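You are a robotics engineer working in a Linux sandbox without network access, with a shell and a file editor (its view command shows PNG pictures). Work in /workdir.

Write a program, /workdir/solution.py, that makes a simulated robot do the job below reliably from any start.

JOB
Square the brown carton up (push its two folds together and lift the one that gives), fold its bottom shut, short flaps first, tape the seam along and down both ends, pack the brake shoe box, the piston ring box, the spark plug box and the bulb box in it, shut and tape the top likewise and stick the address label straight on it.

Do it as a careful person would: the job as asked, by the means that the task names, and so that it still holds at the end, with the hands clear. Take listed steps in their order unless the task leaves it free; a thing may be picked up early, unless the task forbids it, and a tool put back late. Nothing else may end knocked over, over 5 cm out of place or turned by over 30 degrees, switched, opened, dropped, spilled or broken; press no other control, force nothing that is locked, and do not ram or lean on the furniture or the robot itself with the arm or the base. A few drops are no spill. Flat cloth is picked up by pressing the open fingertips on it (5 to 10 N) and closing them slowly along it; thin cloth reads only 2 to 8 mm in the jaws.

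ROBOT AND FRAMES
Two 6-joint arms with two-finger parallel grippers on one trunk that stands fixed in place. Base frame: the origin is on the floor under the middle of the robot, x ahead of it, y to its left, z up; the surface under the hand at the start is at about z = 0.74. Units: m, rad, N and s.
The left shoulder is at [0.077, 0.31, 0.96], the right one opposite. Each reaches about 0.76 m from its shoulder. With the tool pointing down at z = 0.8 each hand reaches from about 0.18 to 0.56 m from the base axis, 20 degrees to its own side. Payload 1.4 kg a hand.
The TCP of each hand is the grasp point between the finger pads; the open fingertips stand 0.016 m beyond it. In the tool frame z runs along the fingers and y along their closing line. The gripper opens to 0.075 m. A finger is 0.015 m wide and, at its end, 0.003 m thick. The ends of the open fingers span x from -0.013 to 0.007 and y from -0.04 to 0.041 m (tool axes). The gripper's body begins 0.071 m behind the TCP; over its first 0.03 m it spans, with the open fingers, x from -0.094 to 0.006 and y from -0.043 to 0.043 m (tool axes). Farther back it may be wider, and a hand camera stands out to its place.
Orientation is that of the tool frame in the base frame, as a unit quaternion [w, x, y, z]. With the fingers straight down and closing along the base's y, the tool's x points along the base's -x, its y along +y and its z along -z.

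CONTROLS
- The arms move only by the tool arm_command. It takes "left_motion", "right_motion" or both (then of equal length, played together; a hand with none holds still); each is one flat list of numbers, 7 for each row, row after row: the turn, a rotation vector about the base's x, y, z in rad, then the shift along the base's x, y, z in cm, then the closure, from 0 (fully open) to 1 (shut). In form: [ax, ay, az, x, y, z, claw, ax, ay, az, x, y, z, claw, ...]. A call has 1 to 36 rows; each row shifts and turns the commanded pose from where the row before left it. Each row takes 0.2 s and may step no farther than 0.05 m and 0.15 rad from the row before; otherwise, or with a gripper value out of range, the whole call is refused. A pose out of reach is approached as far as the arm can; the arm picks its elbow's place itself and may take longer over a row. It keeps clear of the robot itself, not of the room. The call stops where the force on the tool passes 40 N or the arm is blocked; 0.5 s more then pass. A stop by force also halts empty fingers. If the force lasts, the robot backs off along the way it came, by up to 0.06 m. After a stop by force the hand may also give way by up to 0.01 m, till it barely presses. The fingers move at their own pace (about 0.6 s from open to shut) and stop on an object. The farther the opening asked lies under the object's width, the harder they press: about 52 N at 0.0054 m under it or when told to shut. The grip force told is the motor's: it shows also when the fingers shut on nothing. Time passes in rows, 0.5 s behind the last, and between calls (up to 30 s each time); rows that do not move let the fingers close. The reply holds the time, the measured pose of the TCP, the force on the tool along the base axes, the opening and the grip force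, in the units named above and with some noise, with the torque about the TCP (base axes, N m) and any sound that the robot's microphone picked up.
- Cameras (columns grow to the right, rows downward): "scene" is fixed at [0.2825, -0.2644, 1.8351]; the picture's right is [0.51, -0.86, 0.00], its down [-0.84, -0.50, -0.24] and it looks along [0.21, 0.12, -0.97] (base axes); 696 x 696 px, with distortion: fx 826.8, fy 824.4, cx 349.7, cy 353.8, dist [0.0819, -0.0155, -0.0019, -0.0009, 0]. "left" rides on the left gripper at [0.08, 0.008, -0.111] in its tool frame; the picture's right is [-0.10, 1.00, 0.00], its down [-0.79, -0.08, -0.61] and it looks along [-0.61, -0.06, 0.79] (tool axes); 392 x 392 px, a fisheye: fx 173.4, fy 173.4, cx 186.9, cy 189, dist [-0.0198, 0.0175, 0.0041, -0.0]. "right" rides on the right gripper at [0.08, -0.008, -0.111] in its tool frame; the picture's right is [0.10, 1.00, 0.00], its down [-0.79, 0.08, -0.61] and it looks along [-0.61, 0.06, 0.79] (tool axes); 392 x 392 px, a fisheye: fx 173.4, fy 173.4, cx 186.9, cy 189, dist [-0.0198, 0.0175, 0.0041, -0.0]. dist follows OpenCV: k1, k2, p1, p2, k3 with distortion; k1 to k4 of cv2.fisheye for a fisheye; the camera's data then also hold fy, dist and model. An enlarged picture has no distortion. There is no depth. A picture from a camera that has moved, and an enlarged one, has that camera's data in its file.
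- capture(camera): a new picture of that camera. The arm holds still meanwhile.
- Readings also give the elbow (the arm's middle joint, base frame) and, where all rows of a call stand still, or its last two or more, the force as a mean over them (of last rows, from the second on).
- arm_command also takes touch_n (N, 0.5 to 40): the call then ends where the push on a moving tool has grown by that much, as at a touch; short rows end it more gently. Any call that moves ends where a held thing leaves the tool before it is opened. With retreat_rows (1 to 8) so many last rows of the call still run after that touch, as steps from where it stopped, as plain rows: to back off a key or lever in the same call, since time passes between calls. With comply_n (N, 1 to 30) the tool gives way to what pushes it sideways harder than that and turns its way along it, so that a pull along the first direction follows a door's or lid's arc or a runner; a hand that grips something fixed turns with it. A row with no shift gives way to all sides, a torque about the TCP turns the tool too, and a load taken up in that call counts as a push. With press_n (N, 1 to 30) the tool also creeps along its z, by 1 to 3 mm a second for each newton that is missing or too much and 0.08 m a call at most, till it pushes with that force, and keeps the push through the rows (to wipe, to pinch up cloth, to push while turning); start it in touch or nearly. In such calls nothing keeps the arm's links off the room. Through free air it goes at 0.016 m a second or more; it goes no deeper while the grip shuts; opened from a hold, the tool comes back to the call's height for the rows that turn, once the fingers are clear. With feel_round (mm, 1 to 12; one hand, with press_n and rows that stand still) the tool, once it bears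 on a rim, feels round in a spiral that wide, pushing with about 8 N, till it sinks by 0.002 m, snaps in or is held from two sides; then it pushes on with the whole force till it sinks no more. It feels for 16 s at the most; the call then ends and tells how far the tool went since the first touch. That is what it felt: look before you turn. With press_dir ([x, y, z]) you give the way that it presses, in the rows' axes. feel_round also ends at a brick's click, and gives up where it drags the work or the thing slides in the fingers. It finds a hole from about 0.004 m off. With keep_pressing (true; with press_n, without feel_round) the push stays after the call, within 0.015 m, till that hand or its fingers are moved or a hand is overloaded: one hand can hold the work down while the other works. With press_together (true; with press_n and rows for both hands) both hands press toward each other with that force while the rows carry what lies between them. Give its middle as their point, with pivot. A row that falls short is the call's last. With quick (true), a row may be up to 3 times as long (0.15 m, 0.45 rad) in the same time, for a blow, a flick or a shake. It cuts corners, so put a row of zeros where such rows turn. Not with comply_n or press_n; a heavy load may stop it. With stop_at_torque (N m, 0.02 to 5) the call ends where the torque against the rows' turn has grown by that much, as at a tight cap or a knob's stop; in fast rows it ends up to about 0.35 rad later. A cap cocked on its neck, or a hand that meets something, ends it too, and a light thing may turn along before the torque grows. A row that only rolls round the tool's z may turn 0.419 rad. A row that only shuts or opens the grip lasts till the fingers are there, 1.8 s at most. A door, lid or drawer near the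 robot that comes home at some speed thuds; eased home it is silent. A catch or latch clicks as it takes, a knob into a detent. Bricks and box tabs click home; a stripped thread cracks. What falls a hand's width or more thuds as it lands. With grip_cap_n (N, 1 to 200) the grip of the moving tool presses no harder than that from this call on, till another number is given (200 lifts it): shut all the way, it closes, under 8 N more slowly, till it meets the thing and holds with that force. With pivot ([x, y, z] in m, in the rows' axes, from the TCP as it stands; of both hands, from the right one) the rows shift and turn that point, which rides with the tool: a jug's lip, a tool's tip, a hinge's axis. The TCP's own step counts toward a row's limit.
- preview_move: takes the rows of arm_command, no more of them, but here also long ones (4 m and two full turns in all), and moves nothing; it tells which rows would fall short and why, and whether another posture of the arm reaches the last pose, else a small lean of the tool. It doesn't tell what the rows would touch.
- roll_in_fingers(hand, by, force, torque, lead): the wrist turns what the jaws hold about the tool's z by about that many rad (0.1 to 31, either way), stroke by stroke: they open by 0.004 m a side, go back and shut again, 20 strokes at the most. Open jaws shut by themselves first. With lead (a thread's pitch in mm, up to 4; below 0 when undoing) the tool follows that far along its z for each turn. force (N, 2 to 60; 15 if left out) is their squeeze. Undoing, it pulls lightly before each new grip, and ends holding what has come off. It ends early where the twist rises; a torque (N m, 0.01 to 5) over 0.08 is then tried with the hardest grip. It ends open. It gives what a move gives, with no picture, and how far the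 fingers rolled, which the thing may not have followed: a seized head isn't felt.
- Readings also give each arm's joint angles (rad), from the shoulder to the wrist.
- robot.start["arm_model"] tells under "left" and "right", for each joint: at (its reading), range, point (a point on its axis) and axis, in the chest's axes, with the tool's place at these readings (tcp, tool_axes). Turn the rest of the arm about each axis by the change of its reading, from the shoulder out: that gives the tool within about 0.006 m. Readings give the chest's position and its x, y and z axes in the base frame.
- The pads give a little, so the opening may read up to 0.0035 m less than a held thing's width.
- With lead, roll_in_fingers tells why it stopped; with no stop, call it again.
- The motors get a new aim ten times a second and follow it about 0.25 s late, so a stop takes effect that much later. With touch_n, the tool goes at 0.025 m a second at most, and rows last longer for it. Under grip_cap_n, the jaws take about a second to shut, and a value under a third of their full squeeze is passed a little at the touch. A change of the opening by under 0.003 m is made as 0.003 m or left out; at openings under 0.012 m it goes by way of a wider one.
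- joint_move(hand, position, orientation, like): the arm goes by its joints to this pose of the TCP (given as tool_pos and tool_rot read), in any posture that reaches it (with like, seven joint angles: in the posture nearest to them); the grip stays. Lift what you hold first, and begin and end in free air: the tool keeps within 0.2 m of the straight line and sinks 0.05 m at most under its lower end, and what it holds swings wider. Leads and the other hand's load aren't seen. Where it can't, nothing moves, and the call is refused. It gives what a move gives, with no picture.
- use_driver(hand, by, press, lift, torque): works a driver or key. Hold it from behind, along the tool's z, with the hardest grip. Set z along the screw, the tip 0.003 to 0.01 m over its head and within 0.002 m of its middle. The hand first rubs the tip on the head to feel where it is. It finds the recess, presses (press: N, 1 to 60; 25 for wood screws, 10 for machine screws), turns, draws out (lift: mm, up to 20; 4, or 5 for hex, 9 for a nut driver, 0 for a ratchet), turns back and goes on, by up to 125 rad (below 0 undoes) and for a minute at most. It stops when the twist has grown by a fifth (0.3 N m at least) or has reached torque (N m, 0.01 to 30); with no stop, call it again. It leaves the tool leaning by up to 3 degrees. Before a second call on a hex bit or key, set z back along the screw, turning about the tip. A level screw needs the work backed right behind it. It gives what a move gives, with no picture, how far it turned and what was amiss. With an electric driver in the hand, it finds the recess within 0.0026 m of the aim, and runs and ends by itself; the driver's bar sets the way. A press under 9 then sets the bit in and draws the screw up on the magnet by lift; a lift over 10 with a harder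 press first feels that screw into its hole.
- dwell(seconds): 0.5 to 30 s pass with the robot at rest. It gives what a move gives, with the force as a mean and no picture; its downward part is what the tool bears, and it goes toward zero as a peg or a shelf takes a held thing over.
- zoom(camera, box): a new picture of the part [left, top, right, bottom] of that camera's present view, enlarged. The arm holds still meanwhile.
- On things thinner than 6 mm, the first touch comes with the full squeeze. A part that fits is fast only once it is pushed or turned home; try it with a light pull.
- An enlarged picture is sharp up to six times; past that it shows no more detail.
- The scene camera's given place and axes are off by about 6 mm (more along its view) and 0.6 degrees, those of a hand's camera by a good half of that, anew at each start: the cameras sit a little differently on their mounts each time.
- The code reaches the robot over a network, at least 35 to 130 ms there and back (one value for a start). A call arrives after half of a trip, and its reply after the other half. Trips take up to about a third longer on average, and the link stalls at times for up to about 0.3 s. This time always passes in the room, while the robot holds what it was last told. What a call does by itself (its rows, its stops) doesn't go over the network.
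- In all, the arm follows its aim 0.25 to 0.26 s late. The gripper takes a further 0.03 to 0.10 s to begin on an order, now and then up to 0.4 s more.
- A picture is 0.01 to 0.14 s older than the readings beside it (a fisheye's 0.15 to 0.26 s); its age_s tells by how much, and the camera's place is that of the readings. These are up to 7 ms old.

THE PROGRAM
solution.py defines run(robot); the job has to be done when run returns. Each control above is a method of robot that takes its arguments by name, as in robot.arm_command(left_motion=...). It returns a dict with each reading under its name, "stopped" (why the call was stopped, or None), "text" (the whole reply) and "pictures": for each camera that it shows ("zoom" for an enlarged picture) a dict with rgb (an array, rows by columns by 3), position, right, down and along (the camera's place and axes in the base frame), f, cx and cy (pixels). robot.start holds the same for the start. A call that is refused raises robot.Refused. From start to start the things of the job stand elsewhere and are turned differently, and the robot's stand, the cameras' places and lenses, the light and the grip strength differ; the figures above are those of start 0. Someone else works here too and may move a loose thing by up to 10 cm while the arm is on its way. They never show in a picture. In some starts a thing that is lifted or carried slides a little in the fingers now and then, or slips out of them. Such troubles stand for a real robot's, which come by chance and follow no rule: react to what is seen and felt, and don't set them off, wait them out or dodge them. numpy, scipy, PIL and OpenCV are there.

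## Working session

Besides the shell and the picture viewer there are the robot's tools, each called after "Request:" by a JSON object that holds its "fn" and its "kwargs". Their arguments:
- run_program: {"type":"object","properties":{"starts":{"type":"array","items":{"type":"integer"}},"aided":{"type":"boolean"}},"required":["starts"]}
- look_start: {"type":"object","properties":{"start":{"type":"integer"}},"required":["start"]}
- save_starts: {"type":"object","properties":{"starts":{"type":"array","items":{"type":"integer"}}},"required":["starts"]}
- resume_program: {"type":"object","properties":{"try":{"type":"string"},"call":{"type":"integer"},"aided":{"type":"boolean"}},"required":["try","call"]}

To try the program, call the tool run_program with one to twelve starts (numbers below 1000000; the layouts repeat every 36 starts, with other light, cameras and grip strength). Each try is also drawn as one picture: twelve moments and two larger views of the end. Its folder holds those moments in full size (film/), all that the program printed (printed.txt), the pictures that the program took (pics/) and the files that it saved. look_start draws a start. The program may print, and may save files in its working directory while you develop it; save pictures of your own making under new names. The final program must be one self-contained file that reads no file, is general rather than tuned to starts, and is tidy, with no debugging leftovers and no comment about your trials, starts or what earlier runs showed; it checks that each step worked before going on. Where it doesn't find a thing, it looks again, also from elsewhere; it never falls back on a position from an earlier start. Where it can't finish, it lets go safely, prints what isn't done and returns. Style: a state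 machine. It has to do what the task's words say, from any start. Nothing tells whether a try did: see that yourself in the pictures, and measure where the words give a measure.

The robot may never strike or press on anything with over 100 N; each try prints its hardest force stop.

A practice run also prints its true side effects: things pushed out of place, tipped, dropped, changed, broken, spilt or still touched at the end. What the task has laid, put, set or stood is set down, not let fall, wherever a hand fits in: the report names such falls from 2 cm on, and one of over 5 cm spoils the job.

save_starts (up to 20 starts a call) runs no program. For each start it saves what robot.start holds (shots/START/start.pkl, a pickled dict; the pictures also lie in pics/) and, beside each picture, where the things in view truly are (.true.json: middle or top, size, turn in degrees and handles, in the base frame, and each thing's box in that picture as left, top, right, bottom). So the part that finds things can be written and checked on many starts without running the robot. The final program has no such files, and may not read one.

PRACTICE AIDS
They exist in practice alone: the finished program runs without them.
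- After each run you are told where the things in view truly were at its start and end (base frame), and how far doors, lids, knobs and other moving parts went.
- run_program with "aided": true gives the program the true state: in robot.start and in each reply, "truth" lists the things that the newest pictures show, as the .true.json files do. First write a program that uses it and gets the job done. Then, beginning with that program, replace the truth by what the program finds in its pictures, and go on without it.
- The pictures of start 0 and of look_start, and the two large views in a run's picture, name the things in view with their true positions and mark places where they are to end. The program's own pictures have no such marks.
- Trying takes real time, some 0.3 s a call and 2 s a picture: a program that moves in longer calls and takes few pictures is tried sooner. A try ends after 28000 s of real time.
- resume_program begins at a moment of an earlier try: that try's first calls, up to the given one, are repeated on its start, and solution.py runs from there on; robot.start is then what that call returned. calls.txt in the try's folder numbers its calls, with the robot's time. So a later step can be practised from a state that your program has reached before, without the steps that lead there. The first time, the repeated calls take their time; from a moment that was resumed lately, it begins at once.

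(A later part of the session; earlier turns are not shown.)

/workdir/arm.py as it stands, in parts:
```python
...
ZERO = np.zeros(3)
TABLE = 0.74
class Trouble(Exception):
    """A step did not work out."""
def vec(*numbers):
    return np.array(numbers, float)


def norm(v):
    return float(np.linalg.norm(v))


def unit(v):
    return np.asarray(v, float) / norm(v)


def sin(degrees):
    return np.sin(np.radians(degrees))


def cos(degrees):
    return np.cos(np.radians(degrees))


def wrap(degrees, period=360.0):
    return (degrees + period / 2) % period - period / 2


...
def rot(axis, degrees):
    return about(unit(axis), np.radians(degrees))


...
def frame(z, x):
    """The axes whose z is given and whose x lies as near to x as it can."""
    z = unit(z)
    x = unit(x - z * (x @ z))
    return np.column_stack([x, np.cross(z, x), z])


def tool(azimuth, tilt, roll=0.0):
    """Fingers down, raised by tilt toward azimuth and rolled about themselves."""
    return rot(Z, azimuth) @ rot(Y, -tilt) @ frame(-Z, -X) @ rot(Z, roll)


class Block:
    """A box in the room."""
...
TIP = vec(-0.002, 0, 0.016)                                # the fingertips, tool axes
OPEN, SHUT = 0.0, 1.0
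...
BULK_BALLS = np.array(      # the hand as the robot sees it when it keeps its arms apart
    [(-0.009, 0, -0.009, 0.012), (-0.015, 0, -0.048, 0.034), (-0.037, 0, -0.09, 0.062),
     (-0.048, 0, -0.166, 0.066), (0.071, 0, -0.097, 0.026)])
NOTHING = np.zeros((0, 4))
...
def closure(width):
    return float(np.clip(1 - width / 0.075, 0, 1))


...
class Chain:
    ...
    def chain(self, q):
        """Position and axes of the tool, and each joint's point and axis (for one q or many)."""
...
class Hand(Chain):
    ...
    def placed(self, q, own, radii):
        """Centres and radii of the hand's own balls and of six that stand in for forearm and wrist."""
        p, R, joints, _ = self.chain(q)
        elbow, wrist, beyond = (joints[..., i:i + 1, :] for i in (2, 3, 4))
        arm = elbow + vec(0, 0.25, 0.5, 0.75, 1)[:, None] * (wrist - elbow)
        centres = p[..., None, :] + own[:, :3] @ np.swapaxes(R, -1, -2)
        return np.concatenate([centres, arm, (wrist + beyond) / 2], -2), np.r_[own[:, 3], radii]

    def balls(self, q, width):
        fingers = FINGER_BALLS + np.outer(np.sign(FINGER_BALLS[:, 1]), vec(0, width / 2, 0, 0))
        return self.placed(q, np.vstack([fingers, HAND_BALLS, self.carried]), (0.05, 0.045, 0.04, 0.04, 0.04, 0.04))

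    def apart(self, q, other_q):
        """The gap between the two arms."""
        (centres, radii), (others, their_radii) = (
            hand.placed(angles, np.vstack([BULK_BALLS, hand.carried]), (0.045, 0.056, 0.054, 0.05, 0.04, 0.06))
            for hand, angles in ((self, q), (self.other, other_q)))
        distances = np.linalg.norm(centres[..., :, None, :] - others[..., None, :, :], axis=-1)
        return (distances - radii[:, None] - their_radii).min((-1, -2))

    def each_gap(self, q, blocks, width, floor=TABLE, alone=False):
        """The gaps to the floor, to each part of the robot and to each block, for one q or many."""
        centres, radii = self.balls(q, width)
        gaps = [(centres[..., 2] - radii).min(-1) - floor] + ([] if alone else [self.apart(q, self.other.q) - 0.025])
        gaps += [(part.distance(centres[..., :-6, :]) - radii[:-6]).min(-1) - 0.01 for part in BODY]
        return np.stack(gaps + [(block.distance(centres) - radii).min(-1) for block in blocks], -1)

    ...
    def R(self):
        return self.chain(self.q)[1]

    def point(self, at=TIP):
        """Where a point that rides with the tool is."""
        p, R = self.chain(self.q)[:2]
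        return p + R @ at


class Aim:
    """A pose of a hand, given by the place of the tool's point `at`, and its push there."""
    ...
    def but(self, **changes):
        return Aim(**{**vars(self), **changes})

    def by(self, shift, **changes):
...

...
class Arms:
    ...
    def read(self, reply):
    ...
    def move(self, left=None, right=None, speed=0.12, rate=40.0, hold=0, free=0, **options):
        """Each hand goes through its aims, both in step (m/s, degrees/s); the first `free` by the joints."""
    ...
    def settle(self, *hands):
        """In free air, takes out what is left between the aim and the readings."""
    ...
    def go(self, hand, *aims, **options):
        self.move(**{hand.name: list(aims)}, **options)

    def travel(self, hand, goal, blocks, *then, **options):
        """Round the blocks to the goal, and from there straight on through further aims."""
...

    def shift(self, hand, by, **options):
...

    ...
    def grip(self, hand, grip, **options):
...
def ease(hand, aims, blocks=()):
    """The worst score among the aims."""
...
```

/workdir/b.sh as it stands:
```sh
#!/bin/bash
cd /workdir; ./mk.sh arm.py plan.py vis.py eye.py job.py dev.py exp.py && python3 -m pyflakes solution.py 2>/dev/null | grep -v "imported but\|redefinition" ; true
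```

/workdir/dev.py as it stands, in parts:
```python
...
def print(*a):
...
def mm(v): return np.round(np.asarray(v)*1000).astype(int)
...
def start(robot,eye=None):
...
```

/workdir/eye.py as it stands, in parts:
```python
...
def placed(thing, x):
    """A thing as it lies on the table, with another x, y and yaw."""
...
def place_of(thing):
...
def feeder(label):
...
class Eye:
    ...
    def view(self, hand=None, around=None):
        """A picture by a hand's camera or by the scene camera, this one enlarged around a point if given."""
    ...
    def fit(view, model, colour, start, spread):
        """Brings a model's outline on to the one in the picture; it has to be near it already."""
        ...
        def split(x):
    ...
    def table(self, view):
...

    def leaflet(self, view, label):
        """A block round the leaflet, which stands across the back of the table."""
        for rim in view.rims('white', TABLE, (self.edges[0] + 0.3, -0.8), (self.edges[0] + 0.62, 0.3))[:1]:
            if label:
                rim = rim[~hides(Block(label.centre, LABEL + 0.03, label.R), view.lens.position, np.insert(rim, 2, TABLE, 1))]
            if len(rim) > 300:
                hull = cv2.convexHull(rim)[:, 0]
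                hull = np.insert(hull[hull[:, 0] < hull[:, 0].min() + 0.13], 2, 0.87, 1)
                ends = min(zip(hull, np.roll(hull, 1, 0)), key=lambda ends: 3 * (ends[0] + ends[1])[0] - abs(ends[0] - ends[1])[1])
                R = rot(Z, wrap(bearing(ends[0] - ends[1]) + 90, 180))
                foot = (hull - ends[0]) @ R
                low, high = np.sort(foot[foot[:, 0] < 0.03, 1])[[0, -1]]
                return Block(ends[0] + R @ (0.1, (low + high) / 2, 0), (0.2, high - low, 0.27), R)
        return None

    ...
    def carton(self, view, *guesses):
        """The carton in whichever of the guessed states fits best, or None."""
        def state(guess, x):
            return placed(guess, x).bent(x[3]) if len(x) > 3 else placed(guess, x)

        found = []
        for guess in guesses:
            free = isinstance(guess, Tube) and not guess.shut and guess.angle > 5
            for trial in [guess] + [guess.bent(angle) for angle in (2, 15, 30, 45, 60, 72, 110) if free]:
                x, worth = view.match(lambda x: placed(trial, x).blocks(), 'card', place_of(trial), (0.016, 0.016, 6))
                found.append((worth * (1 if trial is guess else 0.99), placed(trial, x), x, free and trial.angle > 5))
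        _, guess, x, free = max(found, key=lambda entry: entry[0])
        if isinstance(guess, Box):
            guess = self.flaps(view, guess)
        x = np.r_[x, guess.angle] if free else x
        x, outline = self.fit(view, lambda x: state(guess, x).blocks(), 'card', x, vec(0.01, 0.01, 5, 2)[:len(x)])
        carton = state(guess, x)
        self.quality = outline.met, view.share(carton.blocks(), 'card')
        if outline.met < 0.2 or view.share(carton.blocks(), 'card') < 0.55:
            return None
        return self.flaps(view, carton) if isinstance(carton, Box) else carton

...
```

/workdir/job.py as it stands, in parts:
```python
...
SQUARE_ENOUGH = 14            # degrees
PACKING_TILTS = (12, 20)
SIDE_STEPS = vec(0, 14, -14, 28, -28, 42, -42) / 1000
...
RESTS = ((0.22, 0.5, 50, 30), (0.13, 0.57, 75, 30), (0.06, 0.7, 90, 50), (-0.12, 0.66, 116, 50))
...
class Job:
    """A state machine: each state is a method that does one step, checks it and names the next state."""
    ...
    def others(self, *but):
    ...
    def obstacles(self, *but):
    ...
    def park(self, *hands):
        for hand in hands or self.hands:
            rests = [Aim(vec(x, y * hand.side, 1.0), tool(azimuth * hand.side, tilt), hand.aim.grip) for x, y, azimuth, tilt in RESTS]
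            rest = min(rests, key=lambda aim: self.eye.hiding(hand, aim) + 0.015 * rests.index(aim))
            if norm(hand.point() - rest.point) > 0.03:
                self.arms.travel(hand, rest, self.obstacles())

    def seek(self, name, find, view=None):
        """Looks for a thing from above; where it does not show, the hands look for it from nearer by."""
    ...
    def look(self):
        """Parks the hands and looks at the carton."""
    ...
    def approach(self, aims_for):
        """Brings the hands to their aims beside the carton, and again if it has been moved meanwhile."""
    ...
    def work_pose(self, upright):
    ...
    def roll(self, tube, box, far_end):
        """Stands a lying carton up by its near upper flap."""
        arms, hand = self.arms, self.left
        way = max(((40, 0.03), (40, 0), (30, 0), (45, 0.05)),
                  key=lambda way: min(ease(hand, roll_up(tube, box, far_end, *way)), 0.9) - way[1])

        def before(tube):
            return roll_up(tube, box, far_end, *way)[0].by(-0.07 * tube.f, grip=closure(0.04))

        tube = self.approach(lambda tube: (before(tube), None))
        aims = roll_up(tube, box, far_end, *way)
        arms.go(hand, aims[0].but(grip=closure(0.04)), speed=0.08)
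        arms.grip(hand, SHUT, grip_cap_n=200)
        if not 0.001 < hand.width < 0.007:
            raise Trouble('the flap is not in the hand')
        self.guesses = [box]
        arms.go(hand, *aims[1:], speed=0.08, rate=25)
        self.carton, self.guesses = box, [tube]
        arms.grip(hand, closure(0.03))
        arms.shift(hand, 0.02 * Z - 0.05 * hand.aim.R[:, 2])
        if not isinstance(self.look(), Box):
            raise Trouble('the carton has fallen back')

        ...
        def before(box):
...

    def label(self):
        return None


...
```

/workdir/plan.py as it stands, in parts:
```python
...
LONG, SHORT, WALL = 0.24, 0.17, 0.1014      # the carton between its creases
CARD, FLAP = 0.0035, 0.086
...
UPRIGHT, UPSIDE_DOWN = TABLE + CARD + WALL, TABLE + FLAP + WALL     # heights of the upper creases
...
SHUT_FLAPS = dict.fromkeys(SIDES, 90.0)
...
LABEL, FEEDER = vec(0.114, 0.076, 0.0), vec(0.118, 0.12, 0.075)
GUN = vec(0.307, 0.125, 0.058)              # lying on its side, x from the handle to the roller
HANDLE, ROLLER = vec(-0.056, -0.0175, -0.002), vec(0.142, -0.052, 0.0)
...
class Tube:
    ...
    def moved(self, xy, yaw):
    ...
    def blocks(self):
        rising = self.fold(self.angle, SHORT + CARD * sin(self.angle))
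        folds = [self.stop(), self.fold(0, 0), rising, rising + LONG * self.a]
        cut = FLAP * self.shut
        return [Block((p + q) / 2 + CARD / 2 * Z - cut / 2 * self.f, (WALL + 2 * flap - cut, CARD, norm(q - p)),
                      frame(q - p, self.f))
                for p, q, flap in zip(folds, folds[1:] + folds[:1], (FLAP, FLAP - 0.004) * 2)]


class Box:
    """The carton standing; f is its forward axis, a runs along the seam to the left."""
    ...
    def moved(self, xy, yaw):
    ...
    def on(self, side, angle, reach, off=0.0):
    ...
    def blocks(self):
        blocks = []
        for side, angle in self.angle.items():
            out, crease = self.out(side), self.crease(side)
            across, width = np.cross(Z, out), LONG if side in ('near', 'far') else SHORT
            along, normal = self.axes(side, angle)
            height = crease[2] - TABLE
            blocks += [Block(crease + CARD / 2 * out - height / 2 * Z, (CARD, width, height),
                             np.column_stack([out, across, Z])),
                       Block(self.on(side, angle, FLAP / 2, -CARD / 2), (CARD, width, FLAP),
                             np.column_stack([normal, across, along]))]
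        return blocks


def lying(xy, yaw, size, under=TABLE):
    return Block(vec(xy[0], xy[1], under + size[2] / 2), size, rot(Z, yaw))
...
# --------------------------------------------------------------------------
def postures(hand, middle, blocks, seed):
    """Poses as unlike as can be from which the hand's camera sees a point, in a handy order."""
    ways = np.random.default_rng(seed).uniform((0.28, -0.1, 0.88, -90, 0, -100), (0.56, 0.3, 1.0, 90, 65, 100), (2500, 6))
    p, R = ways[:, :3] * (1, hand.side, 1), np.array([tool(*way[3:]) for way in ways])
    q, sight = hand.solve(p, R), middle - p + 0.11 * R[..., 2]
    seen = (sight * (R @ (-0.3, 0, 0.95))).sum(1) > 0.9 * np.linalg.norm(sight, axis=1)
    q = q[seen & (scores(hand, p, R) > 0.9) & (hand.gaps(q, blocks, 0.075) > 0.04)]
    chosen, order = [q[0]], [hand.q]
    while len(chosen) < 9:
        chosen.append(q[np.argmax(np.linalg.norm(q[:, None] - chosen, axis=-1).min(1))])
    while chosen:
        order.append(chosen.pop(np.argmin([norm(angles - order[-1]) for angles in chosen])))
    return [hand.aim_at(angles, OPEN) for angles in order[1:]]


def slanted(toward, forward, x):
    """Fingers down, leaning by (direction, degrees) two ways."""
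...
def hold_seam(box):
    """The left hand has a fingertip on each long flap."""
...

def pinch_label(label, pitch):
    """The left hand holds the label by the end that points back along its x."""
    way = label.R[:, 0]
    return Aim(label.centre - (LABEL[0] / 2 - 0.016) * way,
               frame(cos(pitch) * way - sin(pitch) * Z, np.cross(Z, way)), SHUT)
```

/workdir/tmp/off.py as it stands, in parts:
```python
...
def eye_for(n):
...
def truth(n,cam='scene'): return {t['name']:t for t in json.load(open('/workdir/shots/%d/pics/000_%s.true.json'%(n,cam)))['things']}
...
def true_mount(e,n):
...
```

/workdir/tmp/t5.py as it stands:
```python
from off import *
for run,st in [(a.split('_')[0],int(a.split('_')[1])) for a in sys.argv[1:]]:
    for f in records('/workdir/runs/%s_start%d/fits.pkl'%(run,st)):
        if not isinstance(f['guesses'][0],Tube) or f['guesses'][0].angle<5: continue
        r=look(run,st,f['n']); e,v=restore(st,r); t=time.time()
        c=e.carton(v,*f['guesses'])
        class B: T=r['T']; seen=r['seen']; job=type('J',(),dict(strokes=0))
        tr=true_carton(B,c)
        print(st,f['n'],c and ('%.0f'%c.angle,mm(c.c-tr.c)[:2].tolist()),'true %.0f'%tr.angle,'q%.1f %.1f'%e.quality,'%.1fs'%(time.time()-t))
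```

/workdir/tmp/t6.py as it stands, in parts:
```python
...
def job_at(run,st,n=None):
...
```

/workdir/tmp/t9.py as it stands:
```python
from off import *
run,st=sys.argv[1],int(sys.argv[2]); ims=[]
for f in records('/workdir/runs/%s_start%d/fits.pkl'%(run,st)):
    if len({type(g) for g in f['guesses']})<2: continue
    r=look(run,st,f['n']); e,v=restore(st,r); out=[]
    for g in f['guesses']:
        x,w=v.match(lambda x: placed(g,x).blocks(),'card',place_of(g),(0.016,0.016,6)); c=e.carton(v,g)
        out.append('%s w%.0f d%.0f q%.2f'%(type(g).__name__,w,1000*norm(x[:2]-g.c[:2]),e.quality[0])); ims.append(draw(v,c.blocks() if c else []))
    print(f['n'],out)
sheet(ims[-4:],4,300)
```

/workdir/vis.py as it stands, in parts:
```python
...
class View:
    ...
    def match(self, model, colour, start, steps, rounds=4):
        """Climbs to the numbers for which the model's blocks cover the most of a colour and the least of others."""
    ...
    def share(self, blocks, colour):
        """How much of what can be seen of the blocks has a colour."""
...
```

View /workdir/tmp/a.png

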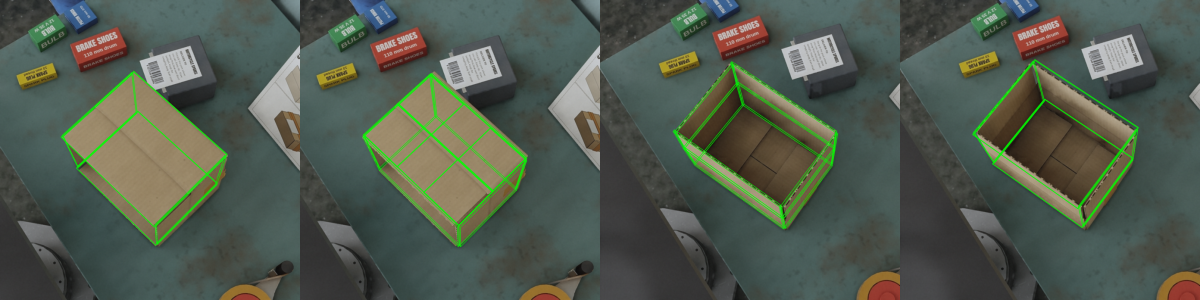

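```bash
cd /workdir && cat > tmp/t10.py <<'E'
from t6 import *
j,e=job_at('099',3,190); l,r=j.hands
c,rad=l.placed(l.q,BULK_BALLS,(0.045,0.056,0.054,0.05,0.04,0.06))
J=r.chain(r.q)[2]; print(mm(J)); print(mm(c[:5]),np.degrees(l.q).round(),np.degrees(r.q).round())
up=np.linspace(J[1],J[2],8); print(mm((np.linalg.norm(c[:,None]-up,axis=-1)-rad[:,None]).min(0)),mm(l.apart(l.q,r.q)),mm(l.each_gap(l.q,[],0)))
print(j.guesses[0].c,j.guesses[0].yaw)
E
cd tmp; python3 t10.py; grep -rn "other arm" ../runs/*/out.txt | cut -c1-200 | awk -F: '{print $1}' | sort | uniq -c | tail
```

```text
[[  56 -306  960]
 [  69 -321  960]
 [  -4 -238 1200]
 [ 157 -427 1246]
 [ 182 -456 1182]
 [ 182 -456 1182]]
[[ 242 -182 1031]
 [ 211 -167 1051]
 [ 173 -164 1079]
 [ 114 -135 1118]
 [ 207  -69 1041]] [ 86.  23.  88.  12. 135. -37.] [-50. -25. 117.  56.  90.  -3.]
[160 141 127 112  99  94  99 111] 66 [272  41 142  26 272  35]
[ 0.385 -0.11   0.927] 15.0
      2 ../runs/037_start20/out.txt
      4 ../runs/068_start20/out.txt
      1 ../runs/069_start20/out.txt
      1 ../runs/071_start20/out.txt
      1 ../runs/072_start20/out.txt
      4 ../runs/099_start3/out.txt
```

```bash
cd /workdir && python3 - <<'E'
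s=open('arm.py').read()
s=s.replace('''of six that stand in for forearm and wrist."""''','''of eight that stand in for the arm."""''')
s=s.replace('''        elbow, wrist, beyond = (joints[..., i:i + 1, :] for i in (2, 3, 4))
        arm = elbow + vec(0, 0.25, 0.5, 0.75, 1)[:, None] * (wrist - elbow)
''','''        shoulder, elbow, wrist, beyond = (joints[..., i:i + 1, :] for i in (1, 2, 3, 4))
        upper = shoulder + vec(0.45, 0.75)[:, None] * (elbow - shoulder)
        fore = elbow + vec(0, 0.25, 0.5, 0.75, 1)[:, None] * (wrist - elbow)
''')
s=s.replace("np.concatenate([centres, arm, (wrist + beyond) / 2], -2)","np.concatenate([centres, upper, fore, (wrist + beyond) / 2], -2)")
s=s.replace("(0.05, 0.045, 0.04, 0.04, 0.04, 0.04))","(0.05, 0.05, 0.05, 0.045, 0.04, 0.04, 0.04, 0.04))")
s=s.replace("(0.045, 0.056, 0.054, 0.05, 0.04, 0.06))","(0.07, 0.07, 0.045, 0.056, 0.054, 0.05, 0.04, 0.06))")
s=s.replace("centres[..., :-6, :]) - radii[:-6]","centres[..., :-8, :]) - radii[:-8]")
open('arm.py','w').write(s)
s=open('job.py').read()
s=s.replace('''            rests = [Aim(vec(x, y * hand.side, 1.0), tool(azimuth * hand.side, tilt), hand.aim.grip) for x, y, azimuth, tilt in RESTS]
''','''            rests = resting(hand)
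''')
a=s.index("RESTS = "); b=s.index("\n",a)+1; s=s[:a]+s[b:]
s=s.replace('''        tube = self.approach(lambda tube: (before(tube), None))
''','''        arms.travel(self.right, resting(self.right)[2], self.obstacles())
        self.guesses = [box]
        tube = self.approach(lambda tube: (before(tube), None))
''').replace('''            raise Trouble('the flap is not in the hand')
        self.guesses = [box]
''','''            raise Trouble('the flap is not in the hand')
''')
open('job.py','w').write(s)
s=open('plan.py').read()
s=s.replace('''def postures(hand''','''def resting(hand):
    """Places for an idle hand, farther and farther out of the way."""
    return [Aim(vec(x, y * hand.side, 1.0), tool(azimuth * hand.side, tilt), hand.aim.grip) for x, y, azimuth, tilt
            in ((0.22, 0.5, 50, 30), (0.13, 0.57, 75, 30), (0.06, 0.7, 90, 50), (-0.12, 0.66, 116, 50))]


def postures(hand''')
s=s.replace('''        return blocks


def lying''','''        return blocks + [Block(self.c - WALL * Z, (SHORT, LONG, CARD), self.R)] * (self.rim < UPSIDE_DOWN)


def lying''')
s=s.replace('''        return [Block((p + q) / 2 + CARD / 2 * Z - cut / 2 * self.f, (WALL + 2 * flap - cut, CARD, norm(q - p)),
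                      frame(q - p, self.f))
                for p, q, flap in zip(folds, folds[1:] + folds[:1], (FLAP, FLAP - 0.004) * 2)]
''','''        walls = [Block((p + q) / 2 + CARD / 2 * Z - cut / 2 * self.f, (WALL + 2 * flap - cut, CARD, norm(q - p)),
                       frame(q - p, self.f))
                 for p, q, flap in zip(folds, folds[1:] + folds[:1], (FLAP, FLAP - 0.004) * 2)]
        bottom = Block(np.mean(folds, axis=0) + WALL / 2 * self.f, (CARD, LONG, SHORT), rot(Z, self.yaw))
        return walls + [bottom] * self.shut
''')
open('plan.py','w').write(s)
s=open('eye.py').read()
s=s.replace('''                found.append((worth * (1 if trial is guess else 0.99), placed''','''                doubt = 0.01 * (trial is not guess) + 0.6 * min(norm(x[:2] - trial.c[:2]), 0.06)
                found.append((worth * (1 - doubt), placed''')
open('eye.py','w').write(s)
E
cd tmp; python3 t9.py 099 3; python3 t5.py 098_3 098_12 098_30; cat > t11.py <<'E'
from t6 import *
def pinch(label,pitch,skew,flip):
    way=rot(Z,skew)@label.R[:,0]
    return Aim(label.centre-(LABEL[0]/2-0.016)*label.R[:,0],frame(cos(pitch)*way-sin(pitch)*Z,flip*np.cross(Z,way)),closure(0.024))
for n in range(36):
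    e=eye_for(n); true_mount(e,n); v=e.view(); e.table(v); j=Job(e.arms,e); t=truth(n).get('address label')
    if not t: print(n,'hidden'); continue
    L=Block(t['centre'],LABEL,rot(Z,wrap(t['yaw']+90,180))); j.things={'label':L,'feeder':feeder(L)}
    box=Box(*j.work_pose(True),UPRIGHT,SHUT_FLAPS); lf=e.leaflet(v,L); bl=box.blocks()+[feeder(L)]*0
    o=[]
    for flip in (1,-1):
      opts=[]
      for p,s in product((5,10,15,20,25,30,40),(0,10,-10,20,-20,30,-30,40,-40)):
        a=pinch(L,p,s,flip); m=ease(j.left,[a,a.by(-0.05*a.R[:,2]),a.by(0.06*Z-0.03*a.R[:,2])],bl); opts.append((min(m,0.6)-p/150-abs(s)/150,p,s,m))
      o.append('%d/%d %.1f'%max(opts)[1:])
    print(n,mm(L.centre[:2]),'%.0f'%place_of(L)[2],*o,end=' | ' if n%2==0 else '\n')
E
python3 t11.py
```

```text
201 ['Tube w52696 d220 q0.41', 'Box w76012 d112 q0.45']
412 ['Tube w84012 d6 q0.57', 'Box w82904 d28 q0.52']
422 ['Box w77411 d3 q0.66', 'Tube w74903 d60 q0.44']
3 204 ('48', [-4, -2]) true 48 q0.9 1.0 0.9s
12 166 ('91', [-10, -12]) true 89 q0.7 1.0 0.9s
30 142 ('93', [-1, -2]) true 93 q0.9 1.0 1.2s
0 [664 182] -14 15/0 0.7 15/0 0.8 | 1 [634 163] 20 25/0 0.8 20/-10 0.6
2 [571 319] 35 10/0 1.0 20/-10 0.7 | 3 [602  47] -17 15/-40 0.7 30/0 0.7
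4 [692  62] -12 25/0 1.1 20/0 1.1 | 5 [548 243] 7 20/0 0.8 25/0 0.8
6 [574 128] 15 40/10 0.5 30/-20 0.7 | 7 [763 221] -29 5/0 0.8 5/0 1.1
8 [603 218] -17 20/0 0.7 20/0 1.0 | 9 [587 205] 5 20/0 1.1 20/0 0.6
10 [585 100] 0 20/-40 0.9 30/0 0.6 | 11 [630 155] 33 25/0 0.8 20/-20 0.6
12 [685 200] 0 10/0 0.6 15/0 0.9 | 13 [626 175] -32 20/0 0.9 10/0 0.6
14 [646 337] -31 10/0 0.8 5/0 1.0 | 15 [522 143] 24 25/-40 0.7 30/-30 0.8
16 [607 228] -36 15/0 0.7 10/0 0.9 | 17 [531 276] -15 30/0 0.7 25/0 1.0
18 [718 178] 0 10/0 1.0 10/0 0.7 | 19 [657 213] -12 15/0 0.6 15/0 0.7
20 [635 150] 0 15/-10 0.7 25/0 1.0 | 21 [663 111] -3 30/0 1.1 20/0 0.8
22 [635  50] 0 40/0 1.1 30/0 0.6 | 23 [535  50] 0 20/-40 0.6 30/-10 0.7
24 [719  54] -6 25/0 0.9 20/0 1.1 | 25 [581  91] -14 20/-30 0.9 30/0 0.7
26 [672 -18] 8 40/-10 1.1 25/-20 0.8 | 27 [645 179] -10 15/0 0.6 20/0 1.1
28 [648  93] -9 30/0 0.6 25/0 1.1 | 29 [685  50] 0 40/0 1.1 30/0 0.7
30 [605 187] 17 30/0 0.7 20/-10 0.7 | 31 [615 240] 2 20/0 1.1 20/0 0.8
32 [599 129] 34 40/0 1.1 30/-40 0.8 | 33 [546  78] -8 25/-30 1.1 30/0 0.7
34 [535 200] 0 20/0 0.6 25/0 0.7 | 35 [585  50] 0 40/20 0.4 40/-10 0.8
```

```bash
cd /workdir && cat > exp.py <<'E'
def pinch(label,pitch,skew,flip):
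    way=rot(Z,skew)@label.R[:,0]
    return Aim(label.centre-(LABEL[0]/2-0.016)*label.R[:,0],frame(cos(pitch)*way-sin(pitch)*Z,flip*np.cross(Z,way)),closure(0.024))
def run(robot):
    b,j=start(robot); j.until=None; j.loud=(); j.most=9
    l,r=b.hands; L=j.things['label']; u=L.R[:,0]
    def lab(b): t=b.T['address label']; return '%s y%s t%s z%s'%(mm(t['centre']),t['yaw'],t['tilt'],t['foot_top_z'])
    print(mm(L.centre),place_of(L)[2],b.T['address label'])
    b.quiet=False; b.watch=lab
    a=pinch(L,25,0,-1)
    side=L.centre-0.06*u; eyeat=vec(0.47,-0.03,0.86)
    z=unit((side-eyeat)*(1,1,0)); b.travel(r,Aim(eyeat,frame(z*cos(10)-Z*sin(10),Z),OPEN),j.obstacles())
    b.travel(l,a.by(-0.045*u),j.obstacles()); b.settle(l)
    j.eye.view(l); 
    b.go(l,a,speed=0.04); b.settle(l); b.look(side,0.1,'right'); b.look(side,0.1); j.eye.view(l)
    b.grip(l,SHUT,grip_cap_n=200); b.look(side,0.1,'right')
    for d in (0.02*Z+0.002*u,0.025*Z+0.01*u,0.035*Z+0.02*u,0.04*Z+0.02*u):
        b.shift(l,d,speed=0.03); b.look(side+0.03*u+0.03*Z,0.12,'right'); print(lab(b))
    b.look(side+0.05*Z,0.14); j.eye.view(l)
E
./b.sh; cat > sh.py <<'E'
import sys,glob,cv2,numpy as np
run,size,cols=sys.argv[1],int(sys.argv[2]),int(sys.argv[3]); fs=sorted(glob.glob('/workdir/runs/%s_start*/pics/*.png'%run))
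lo=int(sys.argv[4]) if len(sys.argv)>4 else 0; hi=int(sys.argv[5]) if len(sys.argv)>5 else 9999
fs=[f for f in fs if lo<=int(f.split('/')[-1][:3].strip('_'))<=hi]; ims=[]
for f in fs:
    im=cv2.resize(cv2.imread(f),(size,size),interpolation=cv2.INTER_AREA); cv2.putText(im,f.split('/')[-1][:-4],(3,14),0,0.45,(0,255,255),1); ims.append(im)
while len(ims)%cols: ims.append(ims[0]*0)
cv2.imwrite('/workdir/tmp/a.png',np.vstack([np.hstack(ims[i:i+cols]) for i in range(0,len(ims),cols)]))
E
```

```text
(no output)
```

Request:
{"fn": "resume_program", "kwargs": {"try": "098_start30", "call": 117, "aided": true}}

```text
start 30: the program ran to its end; ended at 254 s after 26 calls; force stops 0; side effects: spares label is still touched; picture: runs/100_start30/film.png
truly, at the start (base frame, m): brown carton middle [0.356, -0.175, 0.742], turned -90.0 degrees; brake shoe box middle [0.348, 0.115, 0.758], turned -28.0 degrees; brown carton inside top [0.311, -0.175, 0.828], turned -90.0 degrees; piston ring box middle [0.462, 0.242, 0.75], turned 135.0 degrees; spark plug box middle [0.394, 0.001, 0.752], turned -131.0 degrees; bulb box middle [0.5, 0.029, 0.759], turned 31.0 degrees; address label middle [0.605, 0.187, 0.815], turned -73.0 degrees; brown carton left bottom flap middle [0.266, -0.14, 0.749], turned to 0.0 degrees (shut 90.0, open 0.0); brown carton left wall middle [0.356, -0.14, 0.749], turned to 2.0 degrees (shut 90.0, open 0.0); brown carton front bottom flap middle [0.262, -0.176, 0.742], turned to 0.0 degrees (shut 90.0, open 0.0); brown carton left top flap middle [0.446, -0.139, 0.749], turned to 0.0 degrees (shut 90.0, open 0.0); brown carton front top flap middle [0.45, -0.174, 0.742], turned to 0.0 degrees (shut 90.0, open 0.0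); brown carton back bottom flap middle [0.263, -0.345, 0.752], turned to 0.0 degrees (shut 90.0, open 0.0); brown carton back wall middle [0.357, -0.345, 0.752], turned to 178.0 degrees (shut 90.0, open 0.0); brown carton back top flap middle [0.451, -0.344, 0.752], turned to 0.0 degrees (shut 90.0, open 0.0)
truly, at the end (base frame, m): brown carton middle [0.356, -0.175, 0.742], turned -90.0 degrees; brake shoe box middle [0.409, 0.357, 0.758], turned 10.0 degrees; brown carton inside top [0.311, -0.175, 0.828], turned -90.0 degrees; piston ring box middle [0.462, 0.242, 0.75], turned 135.0 degrees; spark plug box middle [0.388, 0.157, 0.752], turned 157.0 degrees; bulb box middle [0.338, 0.256, 0.759], turned -8.0 degrees; address label middle [0.642, 0.201, 0.899], turned -73.0 degrees; brown carton left top flap middle [0.446, -0.139, 0.749], turned to 0.0 degrees (shut 90.0, open 0.0); label feeder middle [0.63, 0.195, 0.777], turned -73.0 degrees; brown carton left wall middle [0.356, -0.14, 0.749], turned to 2.0 degrees (shut 90.0, open 0.0); brown carton front top flap middle [0.45, -0.174, 0.742], turned to 0.0 degrees (shut 90.0, open 0.0); brown carton left bottom flap middle [0.266, -0.14, 0.749], turned to 0.0 degrees (shut 90.0, open 0.0); brown carton front bottom flap middle [0.262, -0.176, 0.742], turned to 0.0 degrees (shut 90.0, open 0.0); leaflet middle [0.72, -0.134, 0.873], turned -98.0 degrees; brown carton back top flap middle [0.451, -0.344, 0.752], turned to 0.0 degrees (shut 90.0, open 0.0); brown carton back wall middle [0.357, -0.345, 0.752], turned to 178.0 degrees (shut 90.0, open 0.0)
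truly, parts that move: brown carton left bottom flap turns from 90 (shut) to 0 (open) degrees: 0 at the start, 0 to 0 on the way, 0 at the end; brown carton left wall turns from 90 (shut) to 0 (open) degrees: 2 at the start, 2 to 2 on the way, 2 at the end; brown carton front bottom flap turns from 90 (shut) to 0 (open) degrees: 0 at the start, 0 to 0 on the way, 0 at the end; brown carton left top flap turns from 90 (shut) to 0 (open) degrees: 0 at the start, 0 to 0 on the way, 0 at the end; brown carton front top flap turns from 90 (shut) to 0 (open) degrees: 0 at the start, 0 to 0 on the way, 0 at the end; brown carton back bottom flap turns from 90 (shut) to 0 (open) degrees: 0 at the start, 0 to 0 on the way, 0 at the end; brown carton back wall turns from 90 (shut) to 0 (open) degrees: 178 at the start, 178 to 178 on the way, 178 at the end; brown carton back top flap turns from 90 (shut) to 0 (open) degrees: 0 at the start, 0 to 0 on the way, 0 at the end
```

```bash
cd /workdir && cat runs/100*/out.txt | cut -c1-220; python3 sh.py 100 290 4 1
```

```text
resumed 098_start30 118 square dt 0.00 d 0.008
[602 186 815] 17.327653142726277 {'name': 'address label', 'centre': [0.605, 0.187, 0.815], 'size': [0.076, 0.114, 0.0], 'yaw': -73.0, 'tilt': 0, 'foot_top_z': [0.814, 0.816]}
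  #119 !limit right [ 0.  0.  0.  0.  0. 48.]
#119 r[443 -20 845] e[-27  10 -15] F[-1 -1  3] [605 187 815] y-73.0 t0 z[0.814, 0.816]
#120 l[515 158 807] e[-5 -2 -8] F[-2  1  2] w23.7 [605 187 815] y-73.0 t0 z[0.814, 0.816]
#122 l[520 161 816] e[1 1 1] F[ 0 -1 -2] w23.7 [605 187 815] y-73.0 t0 z[0.814, 0.816]
#125 l[563 174 819] e[0 1 4] F[-4  0  2] w23.7 [605 187 815] y-73.0 t0 z[0.814, 0.816]
#127 l[563 174 815] e[1 0 0] F[-3  0  3] w23.7 [605 187 815] y-73.0 t0 z[0.814, 0.816]
#132 l[567 173 824] e[ 5 -1  9] F[-5  0  4] [608 186 823] y-73.0 t1 z[0.815, 0.831]
#134 l[567 174 833] e[ 3  0 -2] F[ 0  0 -3] [607 187 827] y-73.0 t11 z[0.815, 0.84]
[607 187 827] y-73.0 t10 z[0.815, 0.839]
#136 l[573 177 854] e[-1  0 -6] F[-1 -1 -4] [611 190 838] y-73.0 t24 z[0.815, 0.861]
[611 190 838] y-73.0 t24 z[0.815, 0.861]
#138 l[593 183 888] e[ 0  0 -7] F[ 0  0 -3] [624 194 862] y-73.0 t39 z[0.828, 0.895]
[624 194 862] y-73.0 t39 z[0.828, 0.895]
#140 l[612 190 927] e[ 0  1 -8] F[ 0  0 -3] [643 201 901] y-73.0 t38 z[0.868, 0.934]
[643 201 901] y-73.0 t38 z[0.868, 0.934]
```

View /workdir/tmp/a.png

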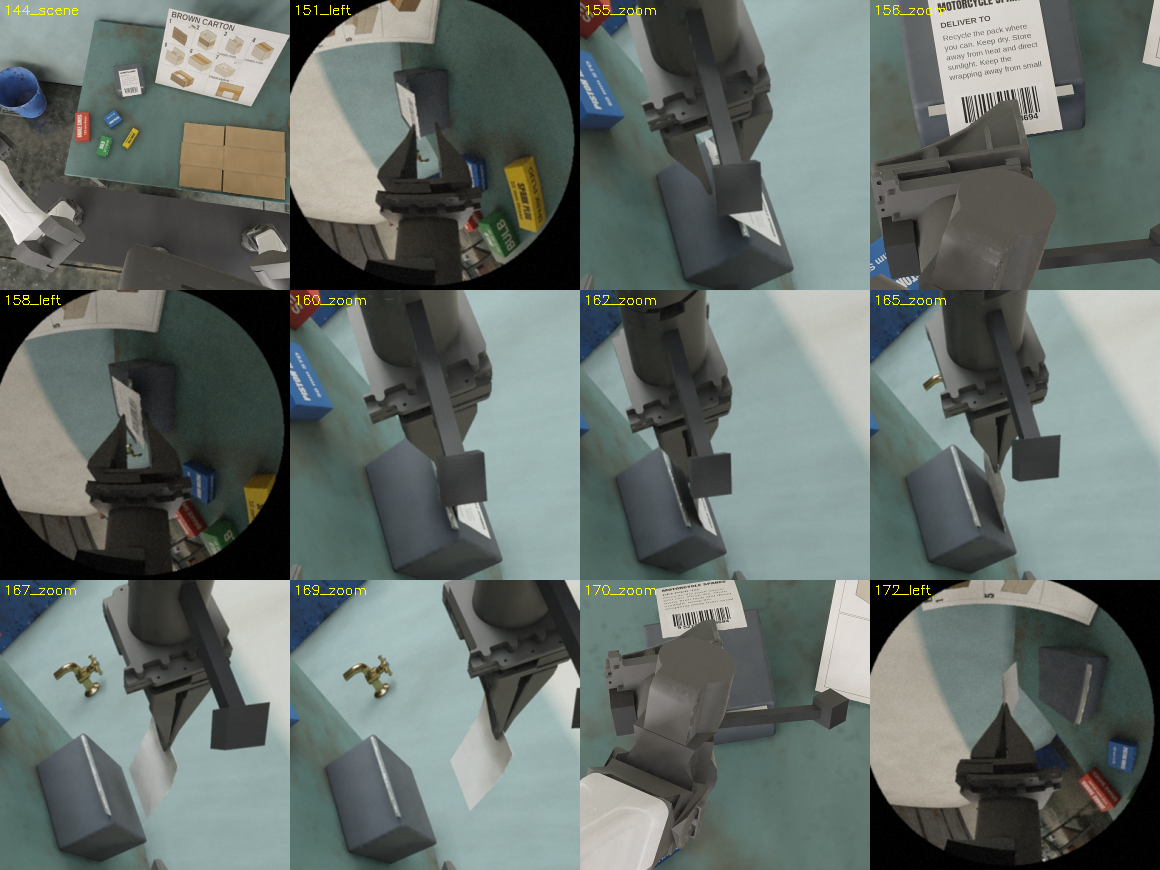

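```bash
cd /workdir && python3 - <<'E'
s=open('plan.py').read()
a=s.index("def pinch_label(")
s=s[:a]+'''def label_grip(skew, flip):
    """The tool's axes in those of the label's pinched end."""
    return rot(Z, skew) @ frame(X, flip * Y)


def pinch_label(label, pitch, grip):
    """The left hand holds the label by the end that stands out from the feeder."""
    return Aim(label.centre - (LABEL_FREE - LABEL[0] / 2) * label.R[:, 0], label.R @ rot(Y, pitch) @ grip, closure(0.024))


def label_place(box):
    """The label's place on the near half of the lid, with x to the right."""
    return Block(box.c - 0.042 * box.f + CARD * Z, LABEL, box.R @ rot(Z, -90))


def lay_label(place, grip):
    """The way down on which the label's free end lands first and the rest follows it, kept straight."""
    way = place.R[:, 0]
    return [Aim(place.centre + (LABEL[0] / 2 - np.sqrt(LABEL_FREE ** 2 - min(height, 0.045) ** 2)) * way + height * Z,
                place.R @ rot(Y, pitch) @ grip, SHUT) for height, pitch in ((0.07, 14), (0.045, 14), (0.03, 17), (0.015, 22), (0.005, 27))]


def dab(place, along, across=0.0, push=ZERO):
    """The right hand's shut fingertips are on the label."""
    return Aim(place.centre + place.R @ (along, across, 0), place.R @ slanted((-X, 14), (Y, 10), -Y), SHUT, push)
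'''
s=s.replace("GUN = vec(","LABEL_FREE = 0.098                          # of its length stands out of the pinch\nGUN = vec(",1)
open('plan.py','w').write(s)

s=open('eye.py').read()
s=s.replace('''    def leaflet(self''','''    def label_near(self, view, label):
        """The label about where it is thought to be, in the hand or on the lid, or None."""
        def model(x):
            return [label.moved(label.centre + (*x[:2], 0), rot(Z, x[2]))]

        x, _ = view.match(model, 'white', ZERO, (0.008, 0.008, 8))
        x, outline = self.fit(view, model, 'white', x, vec(0.01, 0.01, 10))
        return model(x)[0] if outline.met > 0.4 and view.share(model(x), 'white') > 0.5 else None

    def leaflet(self''')
open('eye.py','w').write(s)

s=open('job.py').read()
a=s.index("    def label(self):"); b=s.index("def run(robot):")
s=s[:a]+'''    def take_label(self):
        """Peels the label off its feeder; tells how it is held."""
        arms, hand = self.arms, self.left
        blocks = self.others('label', 'feeder') + self.carton.blocks()

        def peeling(label, pitch, grip):
            aim, way = pinch_label(label, pitch, grip), label.R[:, 0]
            return [aim.by(ahead * way + up * Z) for ahead, up in ((-0.035, 0.004), (0, 0), (0.002, 0.02), (0.01, 0.045), (0.02, 0.1))]

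        def merit(way):
            pitch, skew, flip = way
            aims = peeling(self.things['label'], pitch, label_grip(skew, flip))
            laid = lay_label(label_place(self.carton), label_grip(skew, flip))
            return min(ease(hand, aims, blocks), ease(hand, laid), 0.6) - (pitch + abs(skew)) / 150

        for _ in range(3):
            label = self.things['label']
            pitch, *way = max(product((10, 15, 20, 25, 30, 36), range(-40, 41, 10), (1, -1)), key=merit)
            arms.travel(hand, peeling(label, pitch, label_grip(*way))[0], self.obstacles())
            arms.settle(hand)
            now = self.eye.label_near(self.eye.view(around=label.centre), label) or self.seek('label', self.eye.label)
            self.things.update(label=now, feeder=feeder(now))
            if norm(now.centre - label.centre) < 0.012:
                break
        else:
            raise Trouble('the label does not stay in its place')
        _, pinch, *lifts = peeling(label, pitch, label_grip(*way))
        arms.go(hand, pinch, speed=0.04)
        arms.settle(hand)
        hand.trim = 0 * hand.trim
        arms.grip(hand, SHUT, grip_cap_n=200)
        arms.go(hand, *(aim.but(grip=SHUT) for aim in lifts), speed=0.04)
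        return label_grip(*way)

    def label(self):
        """The left hand lays the label on the lid, and lets go of it once the right hand has pressed it on."""
        arms, left, right = self.arms, self.left, self.right
        self.look()
        self.things['label'] = self.seek('label', self.eye.label)
        self.things['feeder'] = feeder(self.things['label'])
        grip = self.take_label()
        left.carried = np.array([[*(TIP + grip.T @ (ahead, 0, -ahead / 4)), 0.04] for ahead in (0.03, 0.07)])
        place = label_place(self.carton)
        arms.travel(left, lay_label(place, grip)[0].by(0.03 * Z), self.obstacles(), lay_label(place, grip)[0], speed=0.15)
        left.carried = NOTHING
        arms.settle(left)
        self.carton = self.glance() or self.carton
        way = left.R @ grip.T @ rot(Y, LABEL_DROOP)
        hanging = Block(left.point() + (LABEL_FREE - LABEL[0] / 2) * way[:, 0], LABEL, way)
        seen = self.eye.label_near(self.view, hanging)
        print('  hanging',seen and mm(seen.centre-hanging.centre),seen and place_of(seen)[2]-place_of(hanging)[2],mm(hanging.centre),place_of(hanging)[2],arms.T['address label'])
        if not seen:
            raise Trouble('the label is not in the hand')
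        place = label_place(self.carton)
        back = rot(Z, place_of(hanging)[2] - place_of(seen)[2])
        aims = [aim.but(point=place.centre + back @ (aim.point - place.centre + hanging.centre - seen.centre), R=back @ aim.R)
                for aim in lay_label(place, grip)]
        arms.go(left, aims[0], speed=0.05)
        arms.settle(left)
        arms.go(left, *aims[1:], speed=0.04, hold=1)
        arms.travel(right, dab(place, 0.04).by(0.03 * Z), self.obstacles())
        for along in (0.04, 0.015):
            arms.go(right, dab(place, along).by(0.012 * Z), dab(place, along), dab(place, along, push=-7 * Z), speed=0.06, hold=2)
            if along > 0.03:
                arms.go(right, dab(place, along).by(0.012 * Z), speed=0.06)
        left.trim = 0 * left.trim
        arms.go(left, aims[-1].by(0.003 * Z, grip=closure(0.009)), hold=3)
        arms.go(left, left.aim.by(-0.035 * place.R[:, 0]), left.aim.by(-0.07 * place.R[:, 0] + 0.04 * Z), speed=0.04)
        arms.go(right, right.aim.by(0.03 * Z, push=ZERO))
        self.things['label'] = place
        return 'smooth'

    def smooth(self):
        """Strokes the label from its middle outward while the left hand holds the carton."""
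        arms, place = self.arms, self.things['label']
        hold = hold_seam(self.carton).by(0.04 * self.carton.f + 0.03 * self.carton.a)
        arms.travel(self.left, hold.by(0.03 * Z, push=ZERO), self.obstacles(), hold.but(push=ZERO))
        arms.go(self.left, hold)
        arms.travel(self.right, dab(place, 0).by(0.02 * Z), self.obstacles())
        for across, end in product((0, 0.026, -0.026), (-0.05, 0.05)):
            start, drag = dab(place, -end / 5, across), np.sign(end) * 3 * place.R[:, 0]
            arms.go(self.right, start.by(0.012 * Z), start, start.but(push=-5 * Z), start.but(push=drag - 5 * Z),
                    dab(place, end, across, drag - 5 * Z), dab(place, end, across, -5 * Z), dab(place, end, across).by(0.012 * Z), speed=0.06)
        arms.move(*([hand.aim.but(push=ZERO), hand.aim.by(0.05 * Z, push=ZERO)] for hand in self.hands))
        place = label_place(self.look())
        seen = self.eye.label_near(self.view, place)
        if not seen or abs(wrap(place_of(seen)[2] - place_of(place)[2], 90)) > 8:
            print('Not done: the label is not straight on the carton.')
        return None


'''+s[b:]
s=s.replace("PACKING_TILTS =","LABEL_DROOP = 12              # degrees by which it hangs below the line of the fingers\nPACKING_TILTS =",1)
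open('job.py','w').write(s)
E
cat > exp.py <<'E'
def run(robot):
    b,j=start(robot); j.until=None; j.loud=(); j.most=9
    def lab(b): t=b.T['address label']; return '%s y%s t%s z%s'%(mm(t['centre']),t['yaw'],t['tilt'],t['foot_top_z'])
    b.quiet=False; b.watch=lab
    flat=j.carton; B=Box((0.40,-0.2),10,TABLE+0.007,SHUT_FLAPS); B.blocks=lambda:[]
    def look():
        j.park(); glance(); j.carton=B; return B
    def glance():
        j.view=j.eye.view(around=B.c+0.03*Z); return B
    j.look,j.glance=look,glance
    j.state='x'; b.log=lambda:None
    go=b.go
    def spy(h,*a,**k):
        go(h,*a,**k)
        if h is b.left and norm(h.point()-B.c)<0.15: b.look(label_place(B).centre,0.1); b.look(label_place(B).centre,0.1,'right')
    b.go=spy
    j.label(); b.go=go; b.look(label_place(B).centre,0.1); b.look(label_place(B).centre,0.1,'right'); b.quiet=True; j.smooth(); print(lab(b),mm(label_place(B).centre))
E
./b.sh
```

```text
(no output)
```

Request:
{"fn": "resume_program", "kwargs": {"try": "098_start30", "call": 117, "aided": true}}

```text
start 30: the program ran to its end; ended at 315 s after 51 calls; force stops 0; side effects: none; picture: runs/101_start30/film.png
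truly, at the start (base frame, m): brown carton middle [0.356, -0.175, 0.742], turned -90.0 degrees; brake shoe box middle [0.348, 0.115, 0.758], turned -28.0 degrees; brown carton inside top [0.311, -0.175, 0.828], turned -90.0 degrees; piston ring box middle [0.462, 0.242, 0.75], turned 135.0 degrees; spark plug box middle [0.394, 0.001, 0.752], turned -131.0 degrees; bulb box middle [0.5, 0.029, 0.759], turned 31.0 degrees; address label middle [0.605, 0.187, 0.815], turned -73.0 degrees; brown carton left bottom flap middle [0.266, -0.14, 0.749], turned to 0.0 degrees (shut 90.0, open 0.0); brown carton left wall middle [0.356, -0.14, 0.749], turned to 2.0 degrees (shut 90.0, open 0.0); brown carton front bottom flap middle [0.262, -0.176, 0.742], turned to 0.0 degrees (shut 90.0, open 0.0); brown carton left top flap middle [0.446, -0.139, 0.749], turned to 0.0 degrees (shut 90.0, open 0.0); brown carton front top flap middle [0.45, -0.174, 0.742], turned to 0.0 degrees (shut 90.0, open 0.0); brown carton back bottom flap middle [0.263, -0.345, 0.752], turned to 0.0 degrees (shut 90.0, open 0.0); brown carton back wall middle [0.357, -0.345, 0.752], turned to 178.0 degrees (shut 90.0, open 0.0); brown carton back top flap middle [0.451, -0.344, 0.752], turned to 0.0 degrees (shut 90.0, open 0.0)
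truly, at the end (base frame, m): brown carton middle [0.359, -0.177, 0.742], turned -90.0 degrees; brake shoe box middle [0.409, 0.357, 0.758], turned 10.0 degrees; brown carton inside top [0.314, -0.177, 0.828], turned -90.0 degrees; piston ring box middle [0.462, 0.242, 0.75], turned 135.0 degrees; spark plug box middle [0.388, 0.157, 0.752], turned 157.0 degrees; bulb box middle [0.338, 0.256, 0.759], turned -8.0 degrees; address label middle [0.358, -0.205, 0.753], turned -171.0 degrees; brown carton back bottom flap middle [0.266, -0.347, 0.752], turned to 0.0 degrees (shut 90.0, open 0.0); brown carton back wall middle [0.36, -0.347, 0.752], turned to 178.0 degrees (shut 90.0, open 0.0); brown carton back top flap middle [0.454, -0.346, 0.752], turned to 0.0 degrees (shut 90.0, open 0.0); red tape gun middle [0.506, -0.544, 0.769], turned 3.0 degrees; brown carton front bottom flap middle [0.265, -0.177, 0.742], turned to 0.2 degrees (shut 90.0, open 0.0); brown carton left bottom flap middle [0.269, -0.142, 0.749], turned to -0.0 degrees (shut 90.0, open 0.0)
truly, parts that move: brown carton left bottom flap turns from 90 (shut) to 0 (open) degrees: 0 at the start, 0 to 0 on the way, -0 at the end; brown carton left wall turns from 90 (shut) to 0 (open) degrees: 2 at the start, 2 to 2 on the way, 2 at the end; brown carton front bottom flap turns from 90 (shut) to 0 (open) degrees: 0 at the start, 0 to 0.3 on the way, 0.2 at the end; brown carton left top flap turns from 90 (shut) to 0 (open) degrees: 0 at the start, 0 to 0.3 on the way, 0.3 at the end; brown carton front top flap turns from 90 (shut) to 0 (open) degrees: 0 at the start, 0 to 0.1 on the way, 0 at the end; brown carton back bottom flap turns from 90 (shut) to 0 (open) degrees: 0 at the start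, 0 to 0 on the way, 0 at the end; brown carton back wall turns from 90 (shut) to 0 (open) degrees: 178 at the start, 178 to 178 on the way, 178 at the end; brown carton back top flap turns from 90 (shut) to 0 (open) degrees: 0 at the start, 0 to 0 on the way, 0 at the end
```

```bash
cd /workdir && cat runs/101*/out.txt runs/101*/printed.txt| cut -c1-250; python3 sh.py 101 240 5 146
```

```text
resumed 098_start30 118 square dt 0.00 d 0.008
#121 l[527 163 817] e[-2  0 -2] F[-3  2  4] w23.7 [605 187 815] y-73.0 t0 z[0.814, 0.816]
#123 l[530 165 820] e[1 2 1] F[-3  0  3] w23.7 [605 187 815] y-73.0 t0 z[0.814, 0.816]
#125 l[563 175 816] e[0 1 1] F[-3  2  3] w23.7 [605 187 815] y-73.0 t0 z[0.814, 0.816]
#127 l[563 172 814] e[ 0 -2 -1] F[-2  1  3] w23.7 [605 187 815] y-73.0 t0 z[0.814, 0.816]
#128 l[563 171 819] e[ 1 -2  4] F[-4  2  4] [605 187 819] y-73.0 t0 z[0.815, 0.822]
#129 l[581 178 911] e[-1 -2 -4] F[ 0  0 -3] [617 190 892] y-73.0 t26 z[0.871, 0.914]
#130 l[ 352 -174  811] e[ -2   4 -10] F[-1  2  2] [ 362 -203  784] y-169.0 t39 z[0.753, 0.814]
#134 l[ 351 -175  818] e[-3  3 -3] F[1 0 2] [ 362 -207  795] y-170.0 t32 z[0.768, 0.821]
  hanging [4 4 0] 0.16795746730538497 [ 357 -211  800] -80.26365025160857 {'name': 'address label', 'centre': [0.362, -0.207, 0.795], 'size': [0.076, 0.114, 0.0], 'yaw': -170.0, 'tilt': 31, 'foot_top_z': [0.769, 0.821]}
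#136 l[ 348 -181  821] e[-1  1  0] F[-1  3  1] [ 359 -214  800] y-170.0 t28 z[0.776, 0.824]
#140 l[ 351 -181  822] e[1 1 1] F[-2  2  2] [ 360 -215  800] y-170.0 t30 z[0.775, 0.825]
#141 l[ 348 -176  764] e[ 0 -5  8] F[ 0  2 -1] [ 359 -214  760] y-171.0 t2 z[0.752, 0.769]
#144 r[ 361 -247  780] e[-5  0 -1] F[0 0 1] [ 359 -215  760] y-171.0 t2 z[0.752, 0.769]
#145 r[ 361 -245  751] e[-5  1  1] F[-1 -2 12] [ 359 -215  761] y-171.0 t2 z[0.752, 0.769]
#146 r[ 367 -245  763] e[2 2 1] F[ 0  0 -3] [ 359 -215  761] y-171.0 t2 z[0.752, 0.769]
#147 r[ 360 -223  751] e[-2 -1  0] F[ 2 -2 12] [ 359 -215  761] y-171.0 t2 z[0.752, 0.769]
#148 l[ 346 -172  759] e[-2  0  1] F[ 3 -2 -3] w10.1 [ 359 -213  756] y-170.0 t2 z[0.752, 0.76]
#151 l[ 332 -100  795] e[-4  2 -3] F[ 1 -2 -5] w10.1 [ 359 -213  757] y-170.0 t2 z[0.752, 0.762]
#154 r[ 366 -222  782] e[4 0 1] F[-1  0 -2] [ 359 -213  754] y-170.0 t2 z[0.752, 0.756]
[ 358 -205  753] y-171.0 t2 z[0.75, 0.755] [ 359 -207  750]
```

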